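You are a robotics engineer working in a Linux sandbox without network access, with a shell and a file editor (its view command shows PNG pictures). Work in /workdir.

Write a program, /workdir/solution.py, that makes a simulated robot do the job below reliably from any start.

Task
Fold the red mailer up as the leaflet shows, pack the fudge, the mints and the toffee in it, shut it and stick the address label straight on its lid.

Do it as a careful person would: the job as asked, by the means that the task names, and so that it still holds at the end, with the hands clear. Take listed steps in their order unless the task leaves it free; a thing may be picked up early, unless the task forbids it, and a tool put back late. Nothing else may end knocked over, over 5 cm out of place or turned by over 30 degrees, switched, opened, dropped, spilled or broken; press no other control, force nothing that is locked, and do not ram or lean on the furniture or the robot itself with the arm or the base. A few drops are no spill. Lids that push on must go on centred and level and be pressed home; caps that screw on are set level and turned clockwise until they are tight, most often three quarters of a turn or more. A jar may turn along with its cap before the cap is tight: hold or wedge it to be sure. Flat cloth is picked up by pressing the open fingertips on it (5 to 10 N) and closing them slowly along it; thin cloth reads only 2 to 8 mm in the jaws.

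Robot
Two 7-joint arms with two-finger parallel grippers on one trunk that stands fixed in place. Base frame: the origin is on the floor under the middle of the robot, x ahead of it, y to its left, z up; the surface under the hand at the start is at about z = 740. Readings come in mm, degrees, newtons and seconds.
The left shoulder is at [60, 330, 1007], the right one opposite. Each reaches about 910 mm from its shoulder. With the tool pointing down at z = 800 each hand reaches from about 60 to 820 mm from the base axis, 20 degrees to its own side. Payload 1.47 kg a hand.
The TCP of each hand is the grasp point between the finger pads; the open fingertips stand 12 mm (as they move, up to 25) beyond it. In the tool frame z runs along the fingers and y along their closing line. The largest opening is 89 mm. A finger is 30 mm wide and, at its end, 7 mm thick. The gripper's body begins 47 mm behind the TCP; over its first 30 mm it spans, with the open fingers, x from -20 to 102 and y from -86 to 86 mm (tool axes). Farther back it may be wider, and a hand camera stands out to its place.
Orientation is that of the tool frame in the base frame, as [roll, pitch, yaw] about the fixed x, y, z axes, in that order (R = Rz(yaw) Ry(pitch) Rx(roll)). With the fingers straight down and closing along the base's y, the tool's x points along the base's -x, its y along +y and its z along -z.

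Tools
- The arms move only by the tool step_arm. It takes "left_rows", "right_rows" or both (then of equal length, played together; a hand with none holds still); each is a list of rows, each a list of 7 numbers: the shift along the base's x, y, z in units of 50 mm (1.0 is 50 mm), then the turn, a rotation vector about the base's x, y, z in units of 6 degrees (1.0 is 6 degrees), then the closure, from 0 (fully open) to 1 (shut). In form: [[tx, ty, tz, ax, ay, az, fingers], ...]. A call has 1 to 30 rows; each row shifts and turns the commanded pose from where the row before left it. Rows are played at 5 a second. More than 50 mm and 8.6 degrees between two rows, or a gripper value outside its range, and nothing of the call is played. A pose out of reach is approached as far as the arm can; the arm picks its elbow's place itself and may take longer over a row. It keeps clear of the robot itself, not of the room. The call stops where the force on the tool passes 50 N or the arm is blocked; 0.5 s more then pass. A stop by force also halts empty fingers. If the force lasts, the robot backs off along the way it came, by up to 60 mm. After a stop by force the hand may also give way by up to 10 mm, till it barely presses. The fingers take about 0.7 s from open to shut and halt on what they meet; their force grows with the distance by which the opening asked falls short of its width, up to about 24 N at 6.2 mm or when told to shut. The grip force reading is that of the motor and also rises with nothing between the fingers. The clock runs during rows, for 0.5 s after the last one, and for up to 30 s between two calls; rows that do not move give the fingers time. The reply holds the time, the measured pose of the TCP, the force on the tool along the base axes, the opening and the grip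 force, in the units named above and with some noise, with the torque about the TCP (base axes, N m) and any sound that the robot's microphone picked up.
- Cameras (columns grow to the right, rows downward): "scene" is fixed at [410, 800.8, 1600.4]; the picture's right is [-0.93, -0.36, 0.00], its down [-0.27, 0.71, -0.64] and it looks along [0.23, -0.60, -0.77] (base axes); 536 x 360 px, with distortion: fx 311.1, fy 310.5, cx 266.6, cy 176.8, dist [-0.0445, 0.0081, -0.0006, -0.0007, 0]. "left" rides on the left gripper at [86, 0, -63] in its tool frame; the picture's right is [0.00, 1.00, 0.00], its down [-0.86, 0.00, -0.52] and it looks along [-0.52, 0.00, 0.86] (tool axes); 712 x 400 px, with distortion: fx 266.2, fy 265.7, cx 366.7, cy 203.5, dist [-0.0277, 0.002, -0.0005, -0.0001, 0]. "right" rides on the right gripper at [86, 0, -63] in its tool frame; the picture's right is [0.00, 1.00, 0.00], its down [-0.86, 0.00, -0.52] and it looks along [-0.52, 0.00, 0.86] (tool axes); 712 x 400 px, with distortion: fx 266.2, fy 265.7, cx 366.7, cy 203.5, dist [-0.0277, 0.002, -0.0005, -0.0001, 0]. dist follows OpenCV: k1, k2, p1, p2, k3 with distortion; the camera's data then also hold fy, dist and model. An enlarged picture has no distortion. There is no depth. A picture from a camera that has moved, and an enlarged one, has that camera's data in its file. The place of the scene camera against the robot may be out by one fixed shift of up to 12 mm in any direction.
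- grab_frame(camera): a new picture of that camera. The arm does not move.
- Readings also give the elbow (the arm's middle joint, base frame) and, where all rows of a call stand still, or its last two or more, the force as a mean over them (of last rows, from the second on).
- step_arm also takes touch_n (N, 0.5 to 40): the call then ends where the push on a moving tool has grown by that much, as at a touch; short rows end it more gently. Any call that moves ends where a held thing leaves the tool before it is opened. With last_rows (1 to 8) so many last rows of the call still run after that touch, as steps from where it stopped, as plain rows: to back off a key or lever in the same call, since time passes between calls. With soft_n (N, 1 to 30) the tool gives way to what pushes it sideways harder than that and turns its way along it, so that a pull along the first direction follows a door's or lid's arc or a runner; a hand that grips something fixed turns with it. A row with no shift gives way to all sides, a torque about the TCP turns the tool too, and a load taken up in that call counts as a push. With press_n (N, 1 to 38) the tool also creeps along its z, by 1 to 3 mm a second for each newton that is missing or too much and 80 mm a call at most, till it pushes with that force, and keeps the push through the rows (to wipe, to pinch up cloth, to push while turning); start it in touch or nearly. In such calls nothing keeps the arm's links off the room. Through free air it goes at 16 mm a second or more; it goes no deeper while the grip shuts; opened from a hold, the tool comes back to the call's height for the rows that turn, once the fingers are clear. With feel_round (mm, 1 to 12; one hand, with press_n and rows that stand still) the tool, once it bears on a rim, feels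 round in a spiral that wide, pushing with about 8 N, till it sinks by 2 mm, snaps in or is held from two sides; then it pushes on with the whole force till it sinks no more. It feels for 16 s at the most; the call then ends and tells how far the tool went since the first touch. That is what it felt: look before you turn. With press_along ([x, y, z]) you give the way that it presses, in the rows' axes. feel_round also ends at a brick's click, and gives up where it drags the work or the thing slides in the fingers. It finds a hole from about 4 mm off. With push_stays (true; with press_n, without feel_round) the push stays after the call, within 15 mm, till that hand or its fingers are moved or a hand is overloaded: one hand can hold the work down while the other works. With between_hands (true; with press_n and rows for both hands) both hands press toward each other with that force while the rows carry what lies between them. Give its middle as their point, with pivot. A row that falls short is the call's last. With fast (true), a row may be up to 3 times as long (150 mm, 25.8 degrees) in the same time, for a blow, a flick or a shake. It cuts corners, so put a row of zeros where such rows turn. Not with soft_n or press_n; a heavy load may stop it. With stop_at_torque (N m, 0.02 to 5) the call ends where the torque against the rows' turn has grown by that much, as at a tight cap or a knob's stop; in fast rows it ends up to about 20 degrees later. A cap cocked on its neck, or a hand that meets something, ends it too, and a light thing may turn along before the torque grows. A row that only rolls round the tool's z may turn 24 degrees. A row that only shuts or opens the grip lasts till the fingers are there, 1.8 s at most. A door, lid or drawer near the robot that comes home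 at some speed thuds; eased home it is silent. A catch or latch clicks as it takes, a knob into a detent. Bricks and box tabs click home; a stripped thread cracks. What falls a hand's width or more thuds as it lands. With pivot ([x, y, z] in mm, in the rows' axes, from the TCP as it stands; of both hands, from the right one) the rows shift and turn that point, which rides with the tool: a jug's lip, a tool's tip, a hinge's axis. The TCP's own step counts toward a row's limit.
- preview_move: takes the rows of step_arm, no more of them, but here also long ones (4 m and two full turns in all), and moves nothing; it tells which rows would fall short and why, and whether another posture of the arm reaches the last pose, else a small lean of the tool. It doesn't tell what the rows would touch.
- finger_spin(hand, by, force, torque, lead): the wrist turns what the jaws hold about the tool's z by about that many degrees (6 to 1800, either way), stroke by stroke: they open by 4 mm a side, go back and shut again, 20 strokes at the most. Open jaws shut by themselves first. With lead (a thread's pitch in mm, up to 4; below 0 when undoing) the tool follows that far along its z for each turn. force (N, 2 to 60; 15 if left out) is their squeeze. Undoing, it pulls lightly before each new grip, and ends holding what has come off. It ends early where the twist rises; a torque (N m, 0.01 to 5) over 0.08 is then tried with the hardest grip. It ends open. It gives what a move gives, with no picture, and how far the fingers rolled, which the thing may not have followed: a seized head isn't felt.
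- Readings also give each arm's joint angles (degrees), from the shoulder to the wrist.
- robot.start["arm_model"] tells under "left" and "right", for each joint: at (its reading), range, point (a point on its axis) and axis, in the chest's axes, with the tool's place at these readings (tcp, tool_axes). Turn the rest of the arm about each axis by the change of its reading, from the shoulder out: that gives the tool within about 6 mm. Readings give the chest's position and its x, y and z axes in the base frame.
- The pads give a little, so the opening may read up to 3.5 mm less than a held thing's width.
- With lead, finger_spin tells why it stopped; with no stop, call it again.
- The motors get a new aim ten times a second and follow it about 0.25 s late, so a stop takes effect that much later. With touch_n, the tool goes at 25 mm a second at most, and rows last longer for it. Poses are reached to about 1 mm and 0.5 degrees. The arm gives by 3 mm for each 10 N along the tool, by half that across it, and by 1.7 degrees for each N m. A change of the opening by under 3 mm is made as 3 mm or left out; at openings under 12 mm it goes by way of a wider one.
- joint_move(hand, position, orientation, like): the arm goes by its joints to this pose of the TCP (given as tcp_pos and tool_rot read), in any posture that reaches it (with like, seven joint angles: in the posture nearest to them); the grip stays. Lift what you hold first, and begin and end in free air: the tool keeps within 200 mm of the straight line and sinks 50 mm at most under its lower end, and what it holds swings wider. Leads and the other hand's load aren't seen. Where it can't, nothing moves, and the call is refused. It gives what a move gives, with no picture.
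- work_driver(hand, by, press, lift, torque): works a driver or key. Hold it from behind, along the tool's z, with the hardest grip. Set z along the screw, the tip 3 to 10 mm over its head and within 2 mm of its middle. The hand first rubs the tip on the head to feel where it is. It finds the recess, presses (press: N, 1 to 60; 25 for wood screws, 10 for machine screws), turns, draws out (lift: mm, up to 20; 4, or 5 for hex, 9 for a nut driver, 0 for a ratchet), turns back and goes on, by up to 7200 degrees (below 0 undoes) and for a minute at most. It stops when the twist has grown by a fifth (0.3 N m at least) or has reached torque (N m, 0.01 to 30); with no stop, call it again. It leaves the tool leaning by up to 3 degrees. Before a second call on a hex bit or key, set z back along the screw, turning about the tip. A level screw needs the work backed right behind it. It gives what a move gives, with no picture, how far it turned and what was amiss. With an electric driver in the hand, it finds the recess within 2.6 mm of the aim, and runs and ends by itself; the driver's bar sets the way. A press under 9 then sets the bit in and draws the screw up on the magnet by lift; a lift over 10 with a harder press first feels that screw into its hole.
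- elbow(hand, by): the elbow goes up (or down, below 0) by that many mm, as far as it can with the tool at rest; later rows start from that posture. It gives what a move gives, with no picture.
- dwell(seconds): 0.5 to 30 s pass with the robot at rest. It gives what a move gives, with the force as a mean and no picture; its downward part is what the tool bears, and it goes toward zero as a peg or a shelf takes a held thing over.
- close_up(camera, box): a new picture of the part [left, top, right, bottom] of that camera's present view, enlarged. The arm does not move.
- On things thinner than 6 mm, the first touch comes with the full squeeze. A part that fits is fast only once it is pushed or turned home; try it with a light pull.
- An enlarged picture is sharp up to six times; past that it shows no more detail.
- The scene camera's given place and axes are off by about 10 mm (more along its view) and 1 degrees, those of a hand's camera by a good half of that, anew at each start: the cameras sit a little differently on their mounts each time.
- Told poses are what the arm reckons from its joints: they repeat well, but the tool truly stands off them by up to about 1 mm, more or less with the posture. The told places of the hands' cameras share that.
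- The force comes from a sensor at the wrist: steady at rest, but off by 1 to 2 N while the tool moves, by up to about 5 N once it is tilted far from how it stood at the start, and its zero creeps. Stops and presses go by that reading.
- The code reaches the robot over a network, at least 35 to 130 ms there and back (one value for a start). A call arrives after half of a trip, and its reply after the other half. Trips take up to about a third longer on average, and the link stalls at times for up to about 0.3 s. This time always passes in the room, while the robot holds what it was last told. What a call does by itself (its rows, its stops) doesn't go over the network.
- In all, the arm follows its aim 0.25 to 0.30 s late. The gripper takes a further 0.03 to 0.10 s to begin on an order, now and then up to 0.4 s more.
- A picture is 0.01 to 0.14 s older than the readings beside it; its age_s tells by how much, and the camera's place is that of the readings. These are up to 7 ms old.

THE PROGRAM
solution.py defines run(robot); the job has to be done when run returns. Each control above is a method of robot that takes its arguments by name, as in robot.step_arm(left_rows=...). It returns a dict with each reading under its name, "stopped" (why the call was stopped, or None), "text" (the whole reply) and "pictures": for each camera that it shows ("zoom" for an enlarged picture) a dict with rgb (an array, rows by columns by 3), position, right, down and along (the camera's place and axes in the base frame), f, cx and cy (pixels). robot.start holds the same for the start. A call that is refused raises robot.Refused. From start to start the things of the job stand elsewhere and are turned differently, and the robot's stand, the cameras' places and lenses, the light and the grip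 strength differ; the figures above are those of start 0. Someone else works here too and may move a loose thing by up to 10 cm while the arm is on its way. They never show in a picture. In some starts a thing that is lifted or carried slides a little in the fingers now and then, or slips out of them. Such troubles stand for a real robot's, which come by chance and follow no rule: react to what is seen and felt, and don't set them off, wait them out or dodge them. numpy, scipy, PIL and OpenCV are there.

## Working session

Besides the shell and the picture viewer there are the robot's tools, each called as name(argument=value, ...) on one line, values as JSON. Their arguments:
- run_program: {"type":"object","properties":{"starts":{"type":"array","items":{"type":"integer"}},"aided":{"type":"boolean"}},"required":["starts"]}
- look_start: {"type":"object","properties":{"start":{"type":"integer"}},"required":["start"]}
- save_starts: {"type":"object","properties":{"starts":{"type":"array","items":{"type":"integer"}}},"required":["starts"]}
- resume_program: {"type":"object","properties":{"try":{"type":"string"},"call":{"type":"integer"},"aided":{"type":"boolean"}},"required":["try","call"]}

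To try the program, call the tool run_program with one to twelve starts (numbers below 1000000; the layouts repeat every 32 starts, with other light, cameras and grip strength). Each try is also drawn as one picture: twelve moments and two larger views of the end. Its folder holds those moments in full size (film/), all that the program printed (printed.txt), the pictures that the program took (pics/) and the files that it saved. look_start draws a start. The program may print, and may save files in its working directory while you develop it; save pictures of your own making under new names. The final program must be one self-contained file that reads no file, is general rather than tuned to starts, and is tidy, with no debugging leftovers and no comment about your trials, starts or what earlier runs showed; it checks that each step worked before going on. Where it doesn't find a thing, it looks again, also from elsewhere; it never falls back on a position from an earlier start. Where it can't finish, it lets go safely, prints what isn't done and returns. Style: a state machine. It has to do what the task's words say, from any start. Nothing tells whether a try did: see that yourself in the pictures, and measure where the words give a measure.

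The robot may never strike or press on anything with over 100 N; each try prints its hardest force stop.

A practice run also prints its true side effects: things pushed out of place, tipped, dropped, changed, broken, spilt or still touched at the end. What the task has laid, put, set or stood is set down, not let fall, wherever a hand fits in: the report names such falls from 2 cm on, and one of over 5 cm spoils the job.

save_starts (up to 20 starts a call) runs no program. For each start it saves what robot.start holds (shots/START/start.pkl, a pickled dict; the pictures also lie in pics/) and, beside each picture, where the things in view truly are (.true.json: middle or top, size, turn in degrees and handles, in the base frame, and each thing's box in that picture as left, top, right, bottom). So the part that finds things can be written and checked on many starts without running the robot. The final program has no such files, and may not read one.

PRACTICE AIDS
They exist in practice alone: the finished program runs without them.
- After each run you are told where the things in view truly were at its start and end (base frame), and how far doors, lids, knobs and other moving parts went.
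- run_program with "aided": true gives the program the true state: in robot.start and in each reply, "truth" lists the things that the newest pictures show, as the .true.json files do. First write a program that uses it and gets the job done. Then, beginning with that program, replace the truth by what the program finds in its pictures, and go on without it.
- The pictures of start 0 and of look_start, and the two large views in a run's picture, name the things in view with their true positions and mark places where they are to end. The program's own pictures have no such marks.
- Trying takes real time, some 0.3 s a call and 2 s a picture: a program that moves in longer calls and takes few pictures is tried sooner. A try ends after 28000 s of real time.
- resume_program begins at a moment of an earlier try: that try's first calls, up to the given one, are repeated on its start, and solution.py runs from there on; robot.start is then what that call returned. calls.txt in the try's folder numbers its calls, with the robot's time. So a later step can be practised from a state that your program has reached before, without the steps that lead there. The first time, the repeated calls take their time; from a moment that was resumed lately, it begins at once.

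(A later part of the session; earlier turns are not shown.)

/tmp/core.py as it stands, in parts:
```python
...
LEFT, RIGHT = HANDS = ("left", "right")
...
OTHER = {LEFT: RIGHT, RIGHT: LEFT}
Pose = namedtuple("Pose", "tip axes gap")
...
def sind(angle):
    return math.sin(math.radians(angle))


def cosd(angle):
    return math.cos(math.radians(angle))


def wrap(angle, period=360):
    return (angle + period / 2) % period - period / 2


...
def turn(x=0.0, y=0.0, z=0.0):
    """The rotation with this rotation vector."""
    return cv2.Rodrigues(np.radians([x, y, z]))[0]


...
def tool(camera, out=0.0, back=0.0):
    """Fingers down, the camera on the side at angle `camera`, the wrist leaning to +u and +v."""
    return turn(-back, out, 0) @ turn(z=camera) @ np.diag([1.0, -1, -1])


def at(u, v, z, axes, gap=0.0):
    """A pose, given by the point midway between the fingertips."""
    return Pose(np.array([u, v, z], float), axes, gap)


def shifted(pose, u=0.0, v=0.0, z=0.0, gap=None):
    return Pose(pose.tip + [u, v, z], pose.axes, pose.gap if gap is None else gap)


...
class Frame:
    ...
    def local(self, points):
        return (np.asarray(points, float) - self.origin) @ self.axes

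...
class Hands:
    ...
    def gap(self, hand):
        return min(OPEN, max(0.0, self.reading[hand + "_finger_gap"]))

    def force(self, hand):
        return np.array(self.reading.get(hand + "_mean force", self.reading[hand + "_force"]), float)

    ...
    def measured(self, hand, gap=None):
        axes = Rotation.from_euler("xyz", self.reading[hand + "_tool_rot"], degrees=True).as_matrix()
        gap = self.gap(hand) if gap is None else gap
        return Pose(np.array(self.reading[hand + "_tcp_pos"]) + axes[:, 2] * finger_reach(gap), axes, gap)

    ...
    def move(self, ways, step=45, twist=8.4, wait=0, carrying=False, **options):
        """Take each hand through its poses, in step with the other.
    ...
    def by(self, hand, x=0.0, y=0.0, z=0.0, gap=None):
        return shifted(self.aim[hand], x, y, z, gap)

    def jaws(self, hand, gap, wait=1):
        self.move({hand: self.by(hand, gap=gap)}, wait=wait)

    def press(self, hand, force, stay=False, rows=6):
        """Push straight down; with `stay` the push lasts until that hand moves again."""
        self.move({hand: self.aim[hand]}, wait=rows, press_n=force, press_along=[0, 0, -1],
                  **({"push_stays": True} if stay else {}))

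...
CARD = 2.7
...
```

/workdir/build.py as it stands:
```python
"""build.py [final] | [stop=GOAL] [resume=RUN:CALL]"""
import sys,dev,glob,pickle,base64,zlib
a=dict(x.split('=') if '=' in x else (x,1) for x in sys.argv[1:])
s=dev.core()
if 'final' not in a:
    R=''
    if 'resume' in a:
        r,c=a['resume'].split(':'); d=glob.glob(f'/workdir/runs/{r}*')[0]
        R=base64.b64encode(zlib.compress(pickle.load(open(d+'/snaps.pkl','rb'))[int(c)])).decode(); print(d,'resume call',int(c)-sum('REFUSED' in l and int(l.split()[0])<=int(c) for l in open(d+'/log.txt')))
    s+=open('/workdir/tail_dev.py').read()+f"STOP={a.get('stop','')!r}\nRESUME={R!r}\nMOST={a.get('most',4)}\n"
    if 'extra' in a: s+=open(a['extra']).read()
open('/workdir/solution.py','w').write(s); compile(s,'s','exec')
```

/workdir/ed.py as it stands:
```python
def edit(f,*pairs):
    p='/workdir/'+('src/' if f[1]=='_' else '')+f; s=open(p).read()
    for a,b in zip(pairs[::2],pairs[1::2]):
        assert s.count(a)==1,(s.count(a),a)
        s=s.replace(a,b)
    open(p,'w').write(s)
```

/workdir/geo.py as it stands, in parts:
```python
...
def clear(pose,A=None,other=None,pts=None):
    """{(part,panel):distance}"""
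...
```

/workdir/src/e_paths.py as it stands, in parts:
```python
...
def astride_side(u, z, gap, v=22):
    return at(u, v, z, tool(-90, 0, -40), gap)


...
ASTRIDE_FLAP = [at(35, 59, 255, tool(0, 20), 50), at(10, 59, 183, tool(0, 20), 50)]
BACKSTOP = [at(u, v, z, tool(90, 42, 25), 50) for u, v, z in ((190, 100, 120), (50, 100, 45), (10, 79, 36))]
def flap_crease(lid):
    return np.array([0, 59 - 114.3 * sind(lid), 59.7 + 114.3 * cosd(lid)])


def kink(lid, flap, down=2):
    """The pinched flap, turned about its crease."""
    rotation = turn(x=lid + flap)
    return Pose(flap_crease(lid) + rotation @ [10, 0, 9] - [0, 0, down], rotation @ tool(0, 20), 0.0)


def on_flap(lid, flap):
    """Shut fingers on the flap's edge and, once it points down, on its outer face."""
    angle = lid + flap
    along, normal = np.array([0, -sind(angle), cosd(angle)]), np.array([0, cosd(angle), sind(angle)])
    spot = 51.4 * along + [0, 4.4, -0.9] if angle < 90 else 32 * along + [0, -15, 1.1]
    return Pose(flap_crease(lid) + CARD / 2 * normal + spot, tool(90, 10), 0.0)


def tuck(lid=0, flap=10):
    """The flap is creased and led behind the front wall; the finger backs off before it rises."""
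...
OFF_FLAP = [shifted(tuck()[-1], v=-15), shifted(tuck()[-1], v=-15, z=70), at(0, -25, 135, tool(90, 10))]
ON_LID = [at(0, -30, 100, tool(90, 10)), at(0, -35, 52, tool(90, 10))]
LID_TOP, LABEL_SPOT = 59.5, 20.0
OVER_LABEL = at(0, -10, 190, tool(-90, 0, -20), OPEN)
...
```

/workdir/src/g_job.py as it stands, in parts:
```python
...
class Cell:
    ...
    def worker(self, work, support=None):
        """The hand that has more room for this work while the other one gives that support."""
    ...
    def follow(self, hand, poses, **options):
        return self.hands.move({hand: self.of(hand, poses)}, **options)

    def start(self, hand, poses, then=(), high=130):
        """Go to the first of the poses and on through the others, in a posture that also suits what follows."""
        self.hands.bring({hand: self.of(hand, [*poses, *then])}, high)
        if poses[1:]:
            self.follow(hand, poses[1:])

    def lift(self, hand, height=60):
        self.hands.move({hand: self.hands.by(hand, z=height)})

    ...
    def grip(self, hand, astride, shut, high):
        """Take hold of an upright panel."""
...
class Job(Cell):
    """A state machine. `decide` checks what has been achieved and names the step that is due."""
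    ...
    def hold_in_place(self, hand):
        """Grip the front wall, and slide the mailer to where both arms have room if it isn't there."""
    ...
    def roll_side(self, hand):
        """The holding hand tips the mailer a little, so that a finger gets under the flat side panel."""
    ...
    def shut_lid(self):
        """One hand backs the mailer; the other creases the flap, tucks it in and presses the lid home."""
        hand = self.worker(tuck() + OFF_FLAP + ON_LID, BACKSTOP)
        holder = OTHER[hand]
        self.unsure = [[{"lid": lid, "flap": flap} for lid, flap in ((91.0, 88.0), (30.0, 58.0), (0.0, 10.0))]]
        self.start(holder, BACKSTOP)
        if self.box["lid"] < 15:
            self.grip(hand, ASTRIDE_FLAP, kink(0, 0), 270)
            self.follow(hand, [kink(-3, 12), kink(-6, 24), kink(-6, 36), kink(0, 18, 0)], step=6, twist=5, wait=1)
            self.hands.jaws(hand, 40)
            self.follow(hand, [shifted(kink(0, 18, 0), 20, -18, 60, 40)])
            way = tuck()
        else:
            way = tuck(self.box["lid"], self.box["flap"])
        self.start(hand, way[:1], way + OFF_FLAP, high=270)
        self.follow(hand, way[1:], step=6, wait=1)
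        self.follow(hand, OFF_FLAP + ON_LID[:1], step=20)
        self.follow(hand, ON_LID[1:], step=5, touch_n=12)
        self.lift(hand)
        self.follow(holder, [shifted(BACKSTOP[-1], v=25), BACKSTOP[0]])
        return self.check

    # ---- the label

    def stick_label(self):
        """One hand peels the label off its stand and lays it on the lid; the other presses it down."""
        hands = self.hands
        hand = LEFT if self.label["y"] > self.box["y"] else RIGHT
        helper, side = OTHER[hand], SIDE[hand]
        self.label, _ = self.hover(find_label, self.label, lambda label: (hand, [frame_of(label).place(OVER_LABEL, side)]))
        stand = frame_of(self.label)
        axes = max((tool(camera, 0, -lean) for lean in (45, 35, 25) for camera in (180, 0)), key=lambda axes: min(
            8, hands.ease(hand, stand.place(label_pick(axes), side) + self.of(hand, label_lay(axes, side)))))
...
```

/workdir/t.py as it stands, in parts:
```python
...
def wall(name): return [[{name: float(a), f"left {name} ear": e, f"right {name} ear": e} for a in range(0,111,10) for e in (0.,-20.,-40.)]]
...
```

View /workdir/runs/058_start8/film.png

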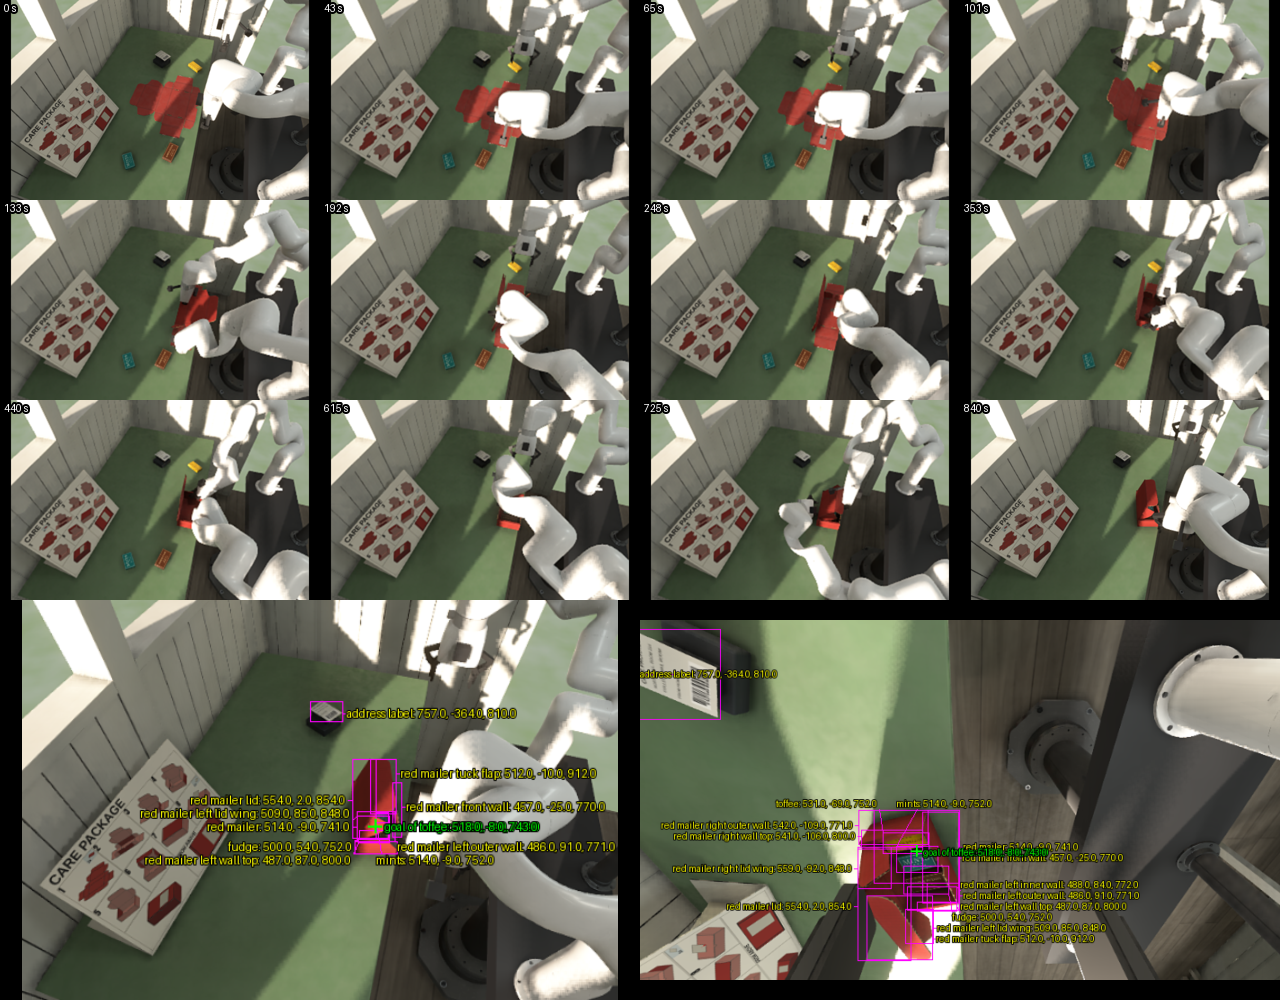

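```bash
cd /workdir && cat runs/057*/printed.txt | tail -12; cat > /tmp/x1.py <<'EOF'

def tell(job, tag, cams=("scene",)):
    P = job.robot; P.now.clear()
    for c in cams: r = P.grab_frame(camera=c)
    T = P.now; b = T.get("red mailer"); F = job.frame; h = job.hands
    g = lambda n: T.get("red mailer " + n, {}).get("now")
    print(tag, "lid", g("lid"), "flap", g("tuck flap"), "wings", g("left lid wing"), g("right lid wing"), "back", g("back wall"), "box", b and (F.local(b["centre"]).round(), round(wrap(b["yaw"] - F.yaw)), b["tilt"]),
          *[f"{x[0]}{F.local(h.measured(x).tip).round()}F{(F.axes.T @ h.force(x)).round()}" for x in HANDS])
def shut_lid(self):
    hand = self.worker(tuck() + OFF_FLAP + ON_LID, BACKSTOP); holder = OTHER[hand]
    self.start(holder, BACKSTOP)
    self.grip(hand, ASTRIDE_FLAP, kink(0, 0), 270)
    self.follow(hand, [kink(-3, 12), kink(-6, 24), kink(-6, 36), kink(0, 18, 0)], step=6, twist=5, wait=1)
    self.hands.jaws(hand, 40)
    self.follow(hand, [shifted(kink(0, 18, 0), 20, -18, 60, 40)])
    tell(self, "kinked")
    way = tuck()
    self.start(hand, way[:1], way + OFF_FLAP, high=270)
    for k, pose in enumerate(way[1:]):
        self.follow(hand, [pose], step=6, wait=2); tell(self, k, ("scene", holder))
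    return None
Job.shut_lid = shut_lid
EOF
python3 build.py resume=058_start8:316 extra=/tmp/x1.py
```

```text
251 532s pack
     met[92, 88] (439,-5,-91) err(1,0,-0)
280 595s fold_wing
     met[88] (440,-4,-92) err(0,-0,-1) Rwing=91/90
296 633s fold_wing
     met[83] (444,-4,-92) err(-0,-0,-0) Lwing=96/90
312 671s shut_lid
     met[96] (445,-5,-90) err(0,-0,-0) front=91/89 lid=89/91 flap=88/88
330 716s stick_label
     met[99, 96] (442,-6,-90) err(-0,-0,-0)
The mailer is packed, shut and labelled.
end 365 784.5 
/workdir/runs/058_start8 resume call 316
```

resume_program(try="058_start8", call=316, aided=true)

```text
start 8: the program ran to its end; ended at 755 s after 70 calls; force stops 0; side effects: none; picture: runs/059_start8/film.png
truly, at the start (base frame, mm): red mailer middle [574.0, -49.0, 741.0], turned -90.0 degrees; fudge middle [543.0, 264.0, 749.0], turned -101.0 degrees; red mailer inside top [578.0, -49.0, 743.0], turned -90.0 degrees; mints middle [727.0, 363.0, 749.0], turned -54.0 degrees; toffee middle [529.0, -382.0, 749.0], turned -35.0 degrees; address label middle [757.0, -364.0, 810.0], turned -117.0 degrees; red mailer left front ear middle [486.0, 76.0, 741.0], turned to -0.0 degrees (shut 90.0, open 0.0); red mailer left inner wall middle [572.0, 147.0, 741.0], turned to 0.0 degrees (shut 90.0, open 0.0); red mailer left wall top middle [573.0, 115.0, 741.0], turned to 0.0 degrees (shut 90.0, open 0.0); red mailer left outer wall middle [573.0, 83.0, 741.0], turned to -0.0 degrees (shut 90.0, open 0.0); red mailer front wall middle [486.0, -50.0, 741.0], turned to 0.0 degrees (shut 90.0, open 0.0); red mailer right front ear middle [488.0, -176.0, 741.0], turned to -0.0 degrees (shut 90.0, open 0.0); red mailer left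 back ear middle [659.0, 77.0, 741.0], turned to 0.0 degrees (shut 90.0, open 0.0); red mailer right wall top middle [575.0, -214.0, 741.0], turned to 0.0 degrees (shut 90.0, open 0.0); red mailer right inner wall middle [575.0, -246.0, 741.0], turned to 0.0 degrees (shut 90.0, open 0.0); red mailer right outer wall middle [574.0, -182.0, 741.0], turned to -0.0 degrees (shut 90.0, open 0.0)
truly, at the end (base frame, mm): red mailer middle [499.0, -4.0, 741.0], turned -86.0 degrees; fudge middle [496.0, 58.0, 752.0], turned -177.0 degrees; red mailer inside top [503.0, -3.0, 743.0], turned -86.0 degrees; mints middle [498.0, -4.0, 752.0], turned -176.0 degrees; toffee middle [504.0, -67.0, 752.0], turned 4.0 degrees; address label middle [757.0, -364.0, 810.0], turned -117.0 degrees; red mailer left lid wing middle [501.0, 89.0, 837.0], turned to 90.1 degrees (shut 90.0, open 0.0); red mailer right lid wing middle [513.0, -95.0, 837.0], turned to 90.1 degrees (shut 90.0, open 0.0); red mailer tuck flap middle [469.0, -6.0, 891.0], turned to 66.5 degrees (shut 90.0, open 0.0); red mailer right wall top middle [505.0, -104.0, 800.0], turned to 87.3 degrees (shut 90.0, open 0.0); red mailer left wall top middle [492.0, 96.0, 800.0], turned to 85.8 degrees (shut 90.0, open 0.0); red mailer left outer wall middle [492.0, 100.0, 771.0], turned to 89.5 degrees (shut 90.0, open 0.0); red mailer right outer wall middle [506.0, -107.0, 771.0], turned to 89.5 degrees (shut 90.0, open 0.0); red mailer left inner wall middle [492.0, 93.0, 771.0], turned to 93.5 degrees (shut 90.0, open 0.0); red mailer left back ear middle [524.0, 98.0, 769.0], turned to 89.5 degrees (shut 90.0, open 0.0); red mailer lid middle [525.0, -2.0, 848.0], turned to 32.6 degrees (shut 90.0, open 0.0)
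truly, parts that move: red mailer left front ear turns from 90 (shut) to 0 (open) degrees: -0 at the start, -65.4 to 172 on the way, 89.5 at the end; red mailer left inner wall turns from 90 (shut) to 0 (open) degrees: 0 at the start, 0 to 107.5 on the way, 93.5 at the end; red mailer left wall top turns from 90 (shut) to 0 (open) degrees: 0 at the start, -0.5 to 92.1 on the way, 85.8 at the end; red mailer left outer wall turns from 90 (shut) to 0 (open) degrees: -0 at the start, -0.1 to 90.4 on the way, 89.5 at the end; red mailer front wall turns from 90 (shut) to 0 (open) degrees: 0 at the start, -5 to 158 on the way, 90.1 at the end; red mailer right front ear turns from 90 (shut) to 0 (open) degrees: -0 at the start, -65.4 to 172 on the way, 89.5 at the end; red mailer left back ear turns from 90 (shut) to 0 (open) degrees: 0 at the start, -40.2 to 167.4 on the way, 89.5 at the end; red mailer right wall top turns from 90 (shut) to 0 (open) degrees: 0 at the start, 0 to 98.8 on the way, 87.3 at the end
.]
1 lid 3.2 flap 14.4 wings 90.1 90.2 back 89.7 box (array([1., 1., 1.]), 1, 0) l[-10.  79.  36.]F[-0. -1.  0.] r[  1.  47. 225.]F[ 3. -0.  6.]
2 lid 4.7 flap 18.9 wings 90.1 90.2 back 89.8 box (array([1., 1., 1.]), 1, 0) l[-10.  79.  36.]F[-0. -1.  0.] r[  1.  39. 223.]F[ 3. -1.  8.]
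3 lid 5.2 flap 32.0 wings 90.1 90.2 back 89.7 box (array([1., 1., 1.]), 1, 0) l[-10.  79.  36.]F[ 0. -1.  0.] r[  1.  28. 216.]F[ 4. -3. 12.]
4 lid 3.2 flap 56.2 wings 90.1 90.2 back 89.6 box (array([1., 1., 1.]), 1, 0) l[-10.  79.  36.]F[ 0. -1.  0.] r[  0.  18. 203.]F[ 2. -2.  6.]
5 lid 2.7 flap 72.8 wings 90.1 90.2 back 89.6 box (array([1., 1., 1.]), 1, 0) l[-10.  79.  36.]F[ 0. -1.  0.] r[  0.  14. 189.]F[ 1. -2.  5.]
6 lid 2.9 flap 86.4 wings 90.1 90.2 back 89.6 box (array([1., 1., 1.]), 1, 0) l[-10.  79.  36.]F[ 0. -1.  0.] r[  0.  11. 178.]F[ 2. -1.  4.]
7 lid 14.7 flap 86.8 wings 90.1 90.2 back 91.3 box (array([1., 1., 1.]), 1, 0) l[-10.  79.  36.]F[ 0. -1.  0.] r[  0. -16. 166.]F[ 1. -0.  5.]
8 lid 29.8 flap 90.8 wings 90.1 90.2 back 91.3 box (array([1., 1., 1.]), 1, 0) l[-10.  79.  36.]F[ 0. -1.  0.] r[  1. -41. 145.]F[ 1. -2.  4.]
9 lid 44.8 flap 95.9 wings 90.1 90.2 back 91.3 box (array([1., 1., 1.]), 1, 0) l[-10.  79.  36.]F[ 0. -0.  0.] r[ -0. -58. 118.]F[ 1. -3.  4.]
10 lid 51.6 flap 101.9 wings 90.1 90.2 back 91.3 box (array([1., 2., 1.]), 1, 0) l[-10.  80.  36.]F[-1.  1.  0.] r[ -0. -60. 103.]F[ 2. -3.  4.]
11 lid 54.7 flap 110.0 wings 90.1 90.2 back 91.3 box (array([1., 3., 1.]), 1, 0) l[-10.  80.  36.]F[-1.  1.  0.] r[ -0. -59.  96.]F[ 1. -4.  4.]
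12 lid 57.1 flap 113.3 wings 90.1 90.2 back 91.2 box (array([1., 3., 1.]), 1, 0) l[-10.  80.  36.]F[-1.  1.  0.] r[ -1. -59.  89.]F[ 1. -4.  3.]
13 lid 58.1 flap 113.7 wings 90.1 90.1 back 91.2 box (array([1., 3., 1.]), 1, 0) l[-10.  80.  36.]F[-1.  1.  0.] r[ -1. -60.  81.]F[ 0. -4.  3.]
14 lid 58.1 flap 114.6 wings 90.1 90.1 back 91.2 box (array([1., 3., 1.]), 1, 0) l[-10.  80.  36.]F[-0.  1.  0.] r[ -0. -60.  74.]F[-0. -3.  2.]
15 lid 35.1 flap 98.9 wings 90.1 90.1 back 90.7 box (array([1., 2., 1.]), 2, 0) l[-10.  80.  36.]F[-0.  1.  0.] r[  1. -58.  67.]F[ 2. -2.  1.]
16 lid 36.5 flap 101.3 wings 90.1 90.1 back 90.6 box (array([1., 2., 1.]), 2, 0) l[-10.  80.  36.]F[-0.  1.  0.] r[  1. -59.  64.]F[ 2. -2.  2.]
17 lid 42.7 flap 75.5 wings 90.1 90.1 back 90.7 box (array([1., 2., 1.]), 2, 0) l[-10.  79.  36.]F[ 0. -0.  0.] r[  1. -79.  63.]F[ 0. -0.  1.]
Not done: shut the lid, stick on the label
end 386 754.6
```

```bash
cd /workdir && python3 - <<'EOF'
from ed import edit
s=open('src/e_paths.py').read()
a=s.index('def on_flap(lid, flap):'); b=s.index('LID_TOP, LABEL_SPOT')
s=s[:a]+'''def on_flap(flap):
    """Shut fingers on the edge of the upright lid's flap."""
    return Pose(flap_crease(0) + turn(x=flap) @ [0, CARD / 2, 51.4] + [0, 4.4, -0.9], tool(90, 10), 0.0)


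def astride_corner(lid, flap, lean=0.0, gap=44):
    """Open fingers over the flap's crease: one bends the flap in while the other pushes the lid down."""
    radius = (gap * cosd(lid - lean) - CARD / 2 * (1 - cosd(flap))) / sind(flap)
    front = flap_crease(lid) + turn(x=lid + flap) @ [0, CARD / 2, radius]
    return Pose(front + turn(x=lean) @ [0, gap / 2, 0], tool(0, 0, -lean), gap)


def tuck(lid):
    """From this angle of the lid on, the flap is led down behind the front wall."""
    return [astride_corner(*setting) for setting in (
        (15, 92, 0), (30, 100, 4), (45, 110, 8), (55, 118, 12), (63, 118, 12), (70, 110, 12), (79, 101, 12))
        if setting[0] > min(lid, 50)] + [at(0, -55, 74, tool(0), 60)]


KINK = [kink(-3, 12), kink(-6, 24), kink(-6, 36), kink(0, 18, 0)]
FLAP_DOWN = [shifted(on_flap(10), z=20)] + [on_flap(flap) for flap in (10, 20, 30, 45, 60, 75, 85)]
FLAP_HELD = [shifted(astride_corner(3, 82), v=-15, gap=0), astride_corner(3, 82)]
ON_LID = at(0, -55, 52, tool(0), 60)
'''+s[b:]
open('src/e_paths.py','w').write(s)
s=open('src/g_job.py').read()
a=s.index('        hand = self.worker(tuck() + OFF_FLAP'); b=s.index('        self.lift(hand)\n        self.follow(holder, [shifted(BACKSTOP')
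s=s[:a]+'''        hand = self.worker(FLAP_DOWN + FLAP_HELD + tuck(0), BACKSTOP)
        holder, lid, flap = OTHER[hand], self.box["lid"], self.box["flap"]
        self.unsure = [[{"lid": lid, "flap": flap} for lid, flap in ((91.0, 88.0), (60.0, 50.0), (25.0, 55.0), (0.0, 10.0))]]
        self.start(holder, BACKSTOP)
        if flap < 40:
            self.crease_flap(hand)
        else:
            astride = astride_corner(lid, flap, gap=38)
            self.start(hand, [shifted(astride, z=35), astride], tuck(lid), high=270)
        self.follow(hand, tuck(lid), step=6, wait=1)
        self.follow(hand, [ON_LID], step=5, touch_n=14)
'''+s[b:]
s=s.replace('''        self.follow(holder, [shifted(BACKSTOP[-1], v=25), BACKSTOP[0]])
        return self.check
''','''        self.follow(holder, [shifted(BACKSTOP[-1], v=25), BACKSTOP[0]])
        return self.check

    def crease_flap(self, hand):
        """The flap is kinked in the jaws and pressed down level; there the jaws open astride its crease."""
        self.grip(hand, ASTRIDE_FLAP, kink(0, 0), 270)
        self.follow(hand, KINK, step=6, twist=5, wait=1)
        self.hands.jaws(hand, 40)
        self.follow(hand, [shifted(KINK[-1], 20, -18, 60, 40)])
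        self.start(hand, FLAP_DOWN[:1], FLAP_DOWN + FLAP_HELD + tuck(0), high=270)
        self.follow(hand, FLAP_DOWN[1:], step=6, wait=1)
        self.follow(hand, FLAP_HELD, step=3, wait=1)
''')
open('src/g_job.py','w').write(s)
EOF
awk '$1>=196 && $1<=240' runs/058_start1/log.txt | cut -c1-170; awk '$1>=247 && $1<=262' runs/058_start3/log.txt | cut -c1-200
```

```text
196 423s step_ fold_side:1496 latch:1522 |l [-98.  22.  33.] F[ 4.  0. -1.] g20.5
197 425s step_ fold_side:1496 latch:1523 jaws:294 |l [-99.  23.  33.] F[2. 1. 1.] g15.8
198 427s step_ fold_side:1496 latch:1524 press:298 |l [-99.  22.  32.] F[-0.  0. 11.] g15.5
199 429s step_ fold_side:1496 latch:1526 |l [-97.  21.  25.] F[-1. -1. 10.] g15.8
200 430s step_ fold_side:1496 latch:1522 |l [-102.   21.   30.] F[ 1. -0. -1.] g15.1 q[ 134 -38 -89 159 -110  62 -48] NOTE stopped in row 2 (left hand): the held thing le
201 431s step_ fold_side:1496 latch:1522 |l [-100.   22.   33.] F[-1.  0. -2.] g15.5
202 433s step_ fold_side:1496 latch:1523 jaws:294 |l [-101.   22.   33.] F[-2.  1. -0.] g14.0
203 435s step_ fold_side:1496 latch:1524 press:298 |l [-99.  23.  27.] F[-4. -1. 10.] g13.7
204 437s step_ fold_side:1496 latch:1526 |l [-99.  22.  25.] F[-5.  0. 12.] g15.1
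205 438s step_ fold_side:1496 latch:1522 |l [-102.   21.   33.] F[ 1.  0. -2.] g15.5
206 439s step_ fold_side:1496 latch:1523 jaws:294 |l [-102.   21.   33.] F[ 0.  0. -0.] g13.7
207 442s step_ fold_side:1496 latch:1524 press:298 |l [-100.   21.   27.] F[-2. -1. 10.] g13.7
208 443s step_ fold_side:1496 latch:1526 |l [-101.   21.   26.] F[-2. -1. 12.] g15.8
209 445s step_ fold_side:1496 latch:1522 |l [-101.   21.   33.] F[ 0.  0. -0.] g15.1
210 446s step_ fold_side:1496 latch:1523 jaws:294 |l [-102.   22.   33.] F[-2.  1. -0.] g10.4
211 449s step_ fold_side:1496 latch:1524 press:298 |l [-101.   21.   27.] F[-5.  0. 10.] g10.4
212 450s step_ fold_side:1496 latch:1526 |l [-100.   21.   26.] F[-5. -1. 11.] g15.1
213 451s step_ fold_side:1496 latch:1522 |l [-101.   20.   32.] F[ 0.  0. -2.] g15.8
214 453s step_ fold_side:1496 latch:1523 jaws:294 |l [-102.   21.   32.] F[-1.  1. -0.] g13.0
215 455s step_ fold_side:1496 latch:1524 press:298 |l [-100.   21.   26.] F[-5. -1. 16.] g13.0
216 457s step_ fold_side:1496 latch:1526 |l [-99.  21.  26.] F[-5. -0. 17.] g15.1
217 458s step_ fold_side:1496 latch:1522 |l [-102.   20.   32.] F[ 1. -0. -1.] g15.5
218 460s step_ fold_side:1496 latch:1523 jaws:294 |l [-103.   20.   31.] F[-0.  1. -0.] g11.5
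219 462s step_ fold_side:1496 latch:1524 press:298 |l [-102.   20.   27.] F[-5. -1. 16.] g11.5
220 464s step_ fold_side:1496 latch:1526 |l [-101.   20.   26.] F[-5. -1. 18.] g15.1
221 464s step_ fold_side:1496 latch:1522 |l [-102.   20.   33.] F[ 1. -0. -1.] g15.5
222 466s step_ fold_side:1496 latch:1523 jaws:294 |l [-102.   20.   33.] F[ 0.  1. -0.] g13.3
223 469s step_ fold_side:1496 latch:1524 press:298 |l [-101.   20.   27.] F[-4. -1. 15.] g13.3
224 470s step_ fold_side:1496 latch:1526 |l [-100.   20.   26.] F[-2. -0. 17.] g15.8
225 472s step_ fold_side:1496 latch:1522 |l [-102.   20.   32.] F[1. 1. 0.] g15.1
226 473s step_ fold_side:1496 latch:1523 jaws:294 |l [-103.   20.   32.] F[-1.  1.  0.] g11.2
227 476s step_ fold_side:1496 latch:1524 press:298 |l [-102.   20.   27.] F[-5. -1. 15.] g11.2
228 477s step_ fold_side:1496 latch:1526 |l [-101.   20.   26.] F[-5. -1. 18.] g14.4
229 479s step_ fold_side:1497 |l [-101.   20.   30.] F[ 1.  0. -0.] g25.9
230 480s step_ fold_side:1498 |l [-113.  -42.  130.] F[ 0.  0. -0.] g25.6
231 482s step_ fold_side:1499 let_go_front:1461 jaws:294 |r [ 47. -58.  22.] F[-0.  0. -0.] g29.9
232 483s step_ fold_side:1499 let_go_front:1462 |r [ 77. -59. 112.] F[-0.  0. -0.] g29.9
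233 483s grab_ fold_side:1500 watch:1130 view:1119 left
234 486s step_ fold_side:1500 watch:1134 look:1122 bring:317 |l [-264.   37.  320.] F[-0.  0. -0.] g25.6
235 491s joint fold_side:1500 watch:1134 look:1122 bring:319 repose:325 |l [-261.   38.  320.] F[-0.  0. -0.] g25.6
236 493s step_ fold_side:1500 watch:1134 look:1122 bring:322 |l [-189.    0.  210.] F[ 0.  1. -0.] g88.9 |r [187.   1. 211.] F[-0.  1. -0.] g88.9
237 493s grab_ fold_side:1500 watch:1134 look:1123 view:1119 left
238 493s grab_ fold_side:1500 watch:1134 look:1123 view:1119 right
239 497s step_ fold_side:1484 hold_in_place:1452 grip:1232 start:1197 bring:322 |r [ 76. -63. 112.] F[-0.  0. -1.] g36.4
240 502s step_ fold_side:1484 hold_in_place:1452 grip:1233 |r [ 46. -60.  23.] F[-0.  0. -0.] g36.4
247 546s grab_ check:1322 watch:1134 look:1123 view:1119 right
248 549s step_ pack:1594 start:1197 bring:317 |l [-218. -116.  319.] F[-0. -0. -0.] g88.8
249 554s joint pack:1594 start:1197 bring:319 repose:325 |l [-219. -116.  320.] F[-0. -0. -0.] g88.8
250 557s step_ pack:1594 start:1197 bring:322 |l [ 0.  3. 90.] F[-0. -0. -0.] g0.0
251 558s step_ pack:1594 start:1199 |l [ 0.  3. 15.] F[-0. -0.  1.] g0.0
252 561s step_ pack:1595 |l [ 1.  4. 15.] F[-3. -2. 11.] g62.7
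253 562s step_ pack:1596 |l [ -0.   3. 100.] F[-1. -0. -0.] g50.2
254 564s step_ pack:1597 watch:1134 look:1122 bring:317 |l [-218. -116.  320.] F[-0.  0. -0.] g50.2
255 570s joint pack:1597 watch:1134 look:1122 bring:319 repose:325 |l [-219. -116.  320.] F[-0. -0.  0.] g50.2
256 572s step_ pack:1597 watch:1134 look:1122 bring:322 |l [-190.   -5.  210.] F[-0. -0. -0.] g88.4 |r [191.   5. 209.] F[ 0. -0.  0.] g88.8
257 572s grab_ pack:1597 watch:1134 look:1123 view:1119 left
258 572s grab_ pack:1597 watch:1134 look:1123 view:1119 right
259 578s step_ pack:1598 hover:1158 bring:322 |l [-375.    2.  119.] F[-0. -0. -0.] g69.3
260 578s grab_ pack:1598 hover:1159 view:1119 left
261 580s step_ pack:1601 pick:1556 |l [-378.    1.   30.] F[-1. -0. -0.] g69.3
262 581s step_ pack:1601 pick:1557 |l [-378.    3.   20.] F[-1. -1.  2.] g69.6 q[102 -78 -92 121 -84 91 -22]
```

```bash
cd /workdir && for d in runs/058*; do echo $d; grep 'latch' $d/log.txt | awk '{ if ($0 ~ /click/) printf "CLICK "; if ($0 ~ /jaws/) {match($0,/g[0-9.]+/); printf "%s ", substr($0,RSTART,RLENGTH)} } END {print ""}'; done; awk '$1>=49 && $1<=63' runs/058_start24/log.txt | cut -c1-170;  awk '$1>=75 && $1<=87' runs/058_start24/log.txt | cut -c1-170
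```

```text
runs/058_start1
g15.8 g14.0 g13.7 g10.4 g13.0 g11.5 g13.3 g11.2 g56.5 g56.5 g56.5 g56.5 g56.5 g56.5 g56.5 g56.5 g57.2 g56.9 g56.9 g56.9 g56.9 g56.5 g56.5 g56.5 g57.2 g56.9 g56.9 g56.5 g56.5 g56.5 g56.5 g56.5 
runs/058_start11
g14.7 g9.1 CLICK g16.1 g10.5 CLICK 
runs/058_start16
g12.2 g9.2 CLICK g10.5 CLICK 
runs/058_start22
g12.2 g11.2 g11.9 g9.4 CLICK g18.5 CLICK g9.4 
runs/058_start24
g15.4 g11.5 g11.2 g10.2 CLICK g14.7 g11.5 g12.5 g9.9 CLICK 
runs/058_start3
g10.9 g10.6 CLICK g19.1 g13.9 g14.5 g9.6 g9.9 CLICK 
runs/058_start7
g14.9 g10.6 CLICK g17.5 g9.6 CLICK 
runs/058_start8
g16.0 g9.6 g10.4 CLICK g19.6 g16.4 g13.2 g11.2 g9.6 CLICK 
49 69s grab_ place_blank:1376 watch:1134 look:1123 view:1119 right
50 73s step_ lift_lid:1403 start:1197 bring:322 |r [100. -70. 127.] F[ 0. -0.  0.] g89.0
51 77s step_ lift_lid:1403 start:1199 |r [ 40. -71.   5.] F[-0.  0.  0.] g89.0
52 80s step_ lift_lid:1404 start:1197 bring:322 |l [-150.  211.  166.] F[-0. -0. -0.] g0.0
53 82s step_ lift_lid:1405 |r [ 39. -69.   2.] F[ 2. -1.  8.] g89.6
54 85s step_ lift_lid:1406 |r [ 40. -72.   4.] F[ 0. -0.  0.] g89.0
55 88s step_ lift_lid:1407 |l [-71. 219.  59.] F[0. 0. 0.] g0.0
56 92s step_ lift_lid:1408 |r [ 39. -69.   3.] F[ 3. -3. 10.] g89.6
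57 94s step_ lift_lid:1409 press:298 |r [ 38. -68.   2.] F[ 3. -5. 15.] g89.6
58 99s step_ lift_lid:1410 |l [-71.  30. 152.] F[0. 0. 0.] g0.0
59 103s step_ lift_lid:1411 |l [-176.  192.  111.] F[-0. -0. -0.] g0.0
60 106s step_ lift_lid:1412 |r [102. -70. 124.] F[-0. -0. -1.] g89.0
61 110s step_ check:1322 watch:1134 look:1122 bring:322 |l [-191.   -2.  207.] F[-0. -0. -0.] g89.0 |r [191.  -4. 205.] F[-0. -0. -0.] g89.0
62 110s grab_ check:1322 watch:1134 look:1123 view:1119 left
63 110s grab_ check:1322 watch:1134 look:1123 view:1119 right
75 124s grab_ place_blank:1376 watch:1134 look:1123 view:1119 right
76 128s step_ lift_lid:1403 start:1197 bring:322 |r [ 99. -68. 127.] F[-0.  0. -0.] g89.0
77 132s step_ lift_lid:1403 start:1199 |r [ 39. -68.   5.] F[-0. -0. -0.] g89.0
78 136s step_ lift_lid:1404 start:1197 bring:322 |l [-149.  212.  167.] F[-0. -0.  0.] g0.0
79 137s step_ lift_lid:1405 |r [ 39. -66.   2.] F[ 2. -1.  7.] g89.6
80 141s step_ lift_lid:1406 |r [ 40. -70.   4.] F[-1. -1.  1.] g89.0
81 144s step_ lift_lid:1407 |l [-69. 219.  60.] F[-0.  0.  0.] g0.0
82 147s step_ lift_lid:1408 |r [ 39. -63.   4.] F[2. 2. 9.] g89.3
83 149s step_ lift_lid:1409 press:298 |r [ 39. -62.   1.] F[ 3.  1. 14.] g89.3
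84 154s step_ lift_lid:1410 |l [-70.  31. 153.] F[-0.  1. -0.] g0.0
85 159s step_ lift_lid:1411 |l [-174.  192.  112.] F[ 0. -0. -0.] g0.0
86 162s step_ lift_lid:1412 |r [101. -72. 122.] F[-0.  0. -0.] g89.0
87 166s step_ check:1322 watch:1134 look:1122 bring:322 |l [-190.   -3.  207.] F[ 0.  0. -0.] g89.0 |r [192.  -6. 202.] F[-0.  0. -0.] g89.0
```

```bash
cd /workdir && for d in 11 16 7; do echo $d; grep 'latch' runs/058_start$d/log.txt | sed 's/step_ fold_side:[0-9]* //' | cut -c1-110; done; awk '$1>=184 && $1<=196' runs/058_start1/log.txt | cut -c1-170; ls runs/058_start1/pics | grep png | tr '\n' ' '
```

```text
11
175 391s latch:1522 |l [-98.  22.  34.] F[4. 2. 1.] g19.6
176 393s latch:1523 jaws:294 |l [-99.  22.  34.] F[0. 2. 3.] g14.7
177 395s latch:1524 press:298 |l [-99.  22.  34.] F[-1. -0. 11.] g14.3
178 396s latch:1526 |l [-97.  21.  25.] F[ 0. -0.  7.] g15.7
179 398s latch:1522 |l [-100.   20.   29.] F[ 4.  1. -2.] g15.7
180 399s latch:1523 jaws:294 |l [-101.   21.   29.] F[2. 1. 0.] g9.1
181 402s latch:1524 press:298 |l [-101.   22.   25.] F[ 1. -0. 10.] g9.4 NOTE heard: click, click
182 404s latch:1528 press:298 |l [-100.   22.   24.] F[-1. -3. 21.] g9.4
204 456s latch:1522 |r [98. 22. 33.] F[-5.  1.  0.] g19.9
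205 458s latch:1523 jaws:294 |r [99. 22. 33.] F[-3.  1.  2.] g16.1
206 460s latch:1524 press:298 |r [99. 22. 33.] F[-0. -1. 11.] g16.1
207 462s latch:1526 |r [96. 22. 25.] F[-2. -0.  7.] g18.5
208 463s latch:1522 |r [100.  21.  29.] F[-5.  1. -3.] g16.4
209 465s latch:1523 jaws:294 |r [101.  21.  29.] F[-4.  0. -1.] g10.5
210 467s latch:1524 press:298 |r [101.  22.  26.] F[-0. -1. 11.] g9.4
211 469s latch:1526 |r [101.  22.  24.] F[-1. -1. 12.] g14.3 NOTE heard: click, click
212 471s latch:1528 press:298 |r [99. 21. 22.] F[ 1. -2. 21.] g14.3
16
195 423s latch:1522 |l [-100.   22.   34.] F[ 2. -1.  0.] g15.3
196 424s latch:1523 jaws:294 |l [-100.   22.   33.] F[ 2. -1.  1.] g12.2
197 427s latch:1524 press:298 |l [-100.   23.   27.] F[-0. -2.  9.] g11.6
198 428s latch:1526 |l [-99.  23.  25.] F[-1. -1. 12.] g15.3
199 429s latch:1522 |l [-101.   20.   32.] F[-0. -0.  1.] g15.3
200 431s latch:1523 jaws:294 |l [-101.   20.   32.] F[ 0. -1.  0.] g9.2
201 433s latch:1524 press:298 |l [-100.   21.   30.] F[-3. -3. 11.] g9.5
202 435s latch:1526 |l [-99.  19.  24.] F[-1. -2.  9.] g15.0 NOTE heard: click, click
203 437s latch:1528 press:298 |l [-98.  19.  23.] F[-5. -5. 21.] g15.0
226 488s latch:1522 |r [100.  22.  33.] F[ 0. -0.  0.] g15.3
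227 490s latch:1523 jaws:294 |r [101.  22.  32.] F[3. 1. 0.] g10.5
228 492s latch:1524 press:298 |r [100.  22.  24.] F[ 4. -0.  8.] g11.2 NOTE heard: click, click
229 495s latch:1528 press:298 |r [99. 22. 23.] F[ 8. -4. 21.] g11.6
7
227 483s latch:1522 |l [-97.  21.  34.] F[3. 1. 1.] g20.1
228 486s latch:1523 jaws:294 |l [-98.  22.  34.] F[1. 1. 4.] g14.9
229 488s latch:1524 press:298 |l [-98.  22.  34.] F[-1. -1. 12.] g14.5
230 489s latch:1526 |l [-97.  22.  29.] F[1. 0. 6.] g17.2
231 490s latch:1522 |l [-100.   20.   31.] F[5. 0. 2.] g15.8
232 492s latch:1523 jaws:294 |l [-101.   21.   31.] F[3. 1. 1.] g10.6
233 494s latch:1524 press:298 |l [-100.   22.   25.] F[1. 0. 9.] g9.6 NOTE heard: click, click
234 497s latch:1528 press:298 |l [-100.   21.   23.] F[-2. -2. 21.] g9.6
256 549s latch:1522 |r [98. 23. 34.] F[-3.  0.  1.] g19.5
257 550s latch:1523 jaws:294 |r [99. 23. 34.] F[-1.  2.  3.] g17.5
258 553s latch:1524 press:298 |r [99. 23. 34.] F[ 2.  0. 11.] g16.8
259 554s latch:1526 |r [99. 23. 33.] F[ 2. -0. 11.] g17.2
260 555s latch:1522 |r [100.  21.  33.] F[-1.  2.  1.] g17.2
261 557s latch:1523 jaws:294 |r [102.  22.  32.] F[2. 2. 2.] g9.6
262 558s latch:1524 press:298 |r [102.  21.  30.] F[4. 1. 6.] g9.6 q[ 136 -40 -94 154 -109  63 -51] NOTE heard
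263 560s latch:1524 press:298 |r [101.  23.  25.] F[ 4. -0.  8.] g9.6
264 562s latch:1528 press:298 |r [100.  23.  23.] F[ 7. -2. 21.] g9.6
184 389s grab_ check:1322 watch:1134 look:1123 view:1119 right
185 392s step_ fold_side:1484 hold_in_place:1452 grip:1232 start:1197 bring:322 |r [ 79. -63. 111.] F[ 0.  1. -0.] g35.6
186 397s step_ fold_side:1484 hold_in_place:1452 grip:1233 |r [ 49. -60.  21.] F[-0.  0. -1.] g35.6
187 399s step_ fold_side:1484 hold_in_place:1452 grip:1235 |r [ 49. -59.  21.] F[ 0. -0.  2.] g2.9
188 401s step_ fold_side:1490 roll_side:1510 start:1197 bring:317 |l [-261.   38.  320.] F[ 1. -0. -1.] g88.9
189 407s joint fold_side:1490 roll_side:1510 start:1197 bring:319 repose:325 |l [-261.   38.  320.] F[ 0.  0. -0.] g88.9
190 409s step_ fold_side:1490 roll_side:1510 start:1197 bring:322 |l [-258.  -16.   60.] F[ 0. -0. -0.] g0.0
191 410s step_ fold_side:1490 roll_side:1511 |l [-244.  -15.    9.] F[ 0.  0. -0.] g0.0 |r [ 52. -59.  26.] F[-0.  1.  2.] g2.9
192 412s step_ fold_side:1490 roll_side:1512 |l [-203.  -16.   37.] F[-0.  0. -1.] g0.0 |r [ 49. -59.  21.] F[1. 0. 3.] g2.9
193 416s step_ fold_side:1490 roll_side:1513 |l [-144.  -12.  106.] F[-0.  1.  0.] g61.6
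194 420s step_ fold_side:1490 roll_side:1514 |l [-85.  22.  29.] F[ 2. -1.  0.] g62.3
195 422s step_ fold_side:1495 |l [-98.  22.  33.] F[ 4.  1. -1.] g20.5
196 423s step_ fold_side:1496 latch:1522 |l [-98.  22.  33.] F[ 4.  0. -1.] g20.5
000_left.png 000_right.png 000_scene.png 002_left.png 003_right.png 006_left.png 007_right.png 009_left.png 010_right.png 013_left.png 023_left.png 025_left.png 035_left.png 038_left.png 039_right.png 049_left.png 050_right.png 060_left.png 061_right.png 071_left.png 072_right.png 082_left.png 083_right.png 093_left.png 094_right.png 112_left.png 113_right.png 131_left.png 132_right.png 156_left.png 157_right.png 187_left.png 188_right.png 197_left.png 221_left.png 222_right.png 275_left.png 279_left.png 280_right.png 333_left.png 337_left.png 338_right.png 390_left.png 394_left.png 395_right.png 446_left.png 451_left.png 452_right.png 
```

```bash
cd /workdir && python3 - <<'EOF'
from PIL import Image
import numpy as np
d='runs/058_start1/pics/'
ims=[np.asarray(Image.open(d+f).convert('RGB')) for f in ('221_left.png','275_left.png','279_left.png','333_left.png')]
Image.fromarray(np.vstack([np.hstack(ims[:2]),np.hstack(ims[2:])])).save('pics/m.png')
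EOF
```

```text
(no output)
```

View /workdir/pics/m.png

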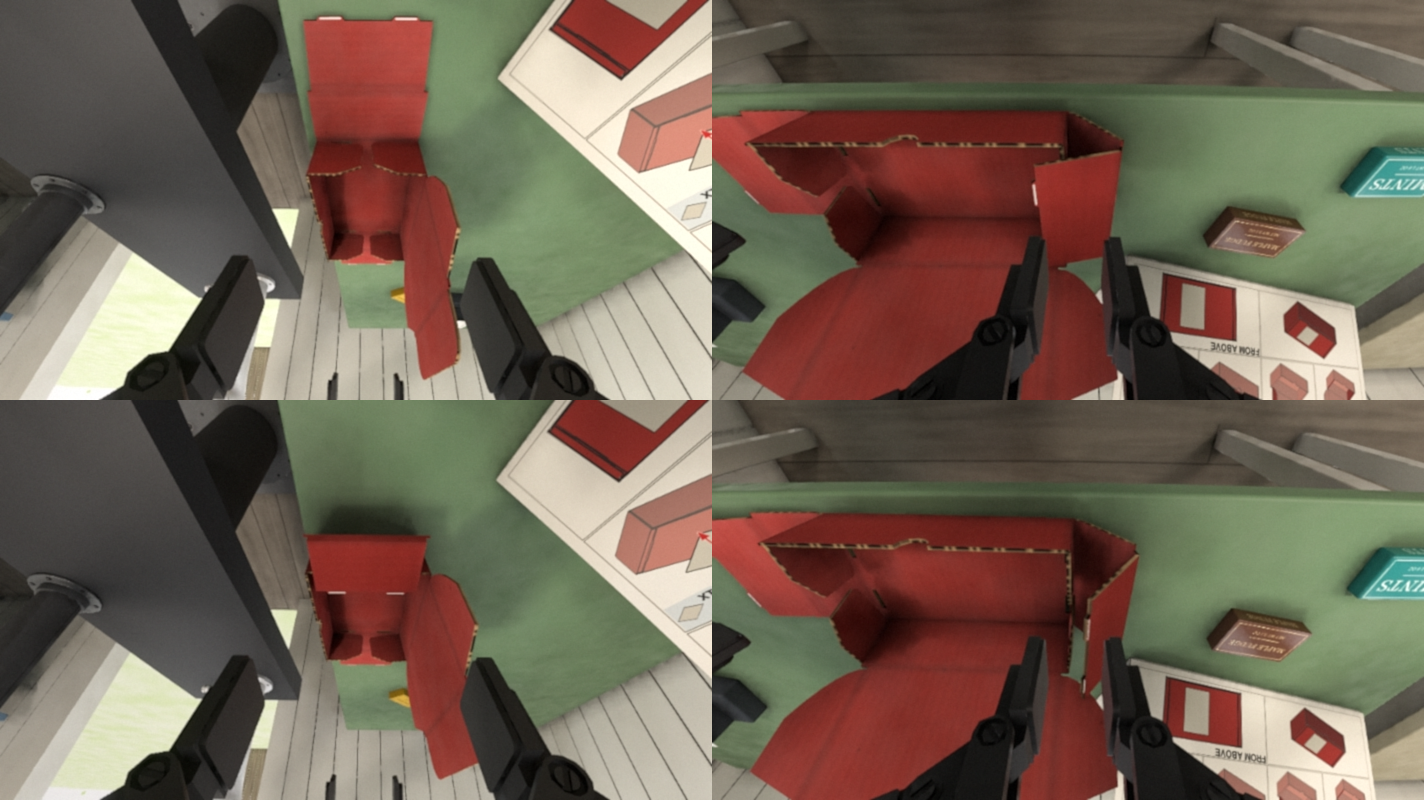

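```bash
cd /workdir && cat > /tmp/x2.py <<'EOF'

def tell(job, tag, hand):
    P = job.robot; P.now.clear()
    for c in (hand, OTHER[hand]): r = P.grab_frame(camera=c)
    T = P.now; b = T.get("red mailer"); F = job.frame; h = job.hands
    g = lambda n: T.get("red mailer " + n, {}).get("now")
    print(tag, *[g(f"{hand} {x}") for x in ("outer wall", "wall top", "inner wall")], "back", g("back wall"), "box", b and F.local(b["centre"]).round()[:2],
          f"{F.local(h.measured(hand).tip).round()}F{(F.axes.T @ h.force(hand)).round()} g{h.gap(hand)}", h.heard)
def fold_side(self):
    hand = LEFT; hands = self.hands
    self.hold_in_place(OTHER[hand]); self.roll_side(hand); hands.heard = ""
    tell(self, "rolled", hand)
    low = lambda u, z, gap: at(u, 0, z, tool(-90, 0, -10), gap)
    for p in (low(86, 22, 62), low(90, 15, 45), low(96, 11, 28), low(99.8, 10, 15), low(99.8, 10, 9.6), low(99.8, 10, 0), low(99.8, 10, 13)):
        self.follow(hand, [p], step=3, wait=3); tell(self, p.gap, hand)
    self.follow(hand, [astride_side(99.8, 33, 13)], step=5, wait=2); tell(self, "leant", hand)
    hands.jaws(hand, 9.8, wait=3); tell(self, "9.8", hand)
    hands.press(hand, 12, rows=8); tell(self, "pressed", hand)
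    hands.move({hand: hands.by(hand, gap=15)}, wait=3, press_n=12, press_along=[0, 0, -1]); tell(self, "eased", hand)
    return None
Job.fold_side = fold_side
EOF
python3 build.py resume=058_start1:184 extra=/tmp/x2.py
```

```text
/workdir/runs/058_start1 resume call 184
```

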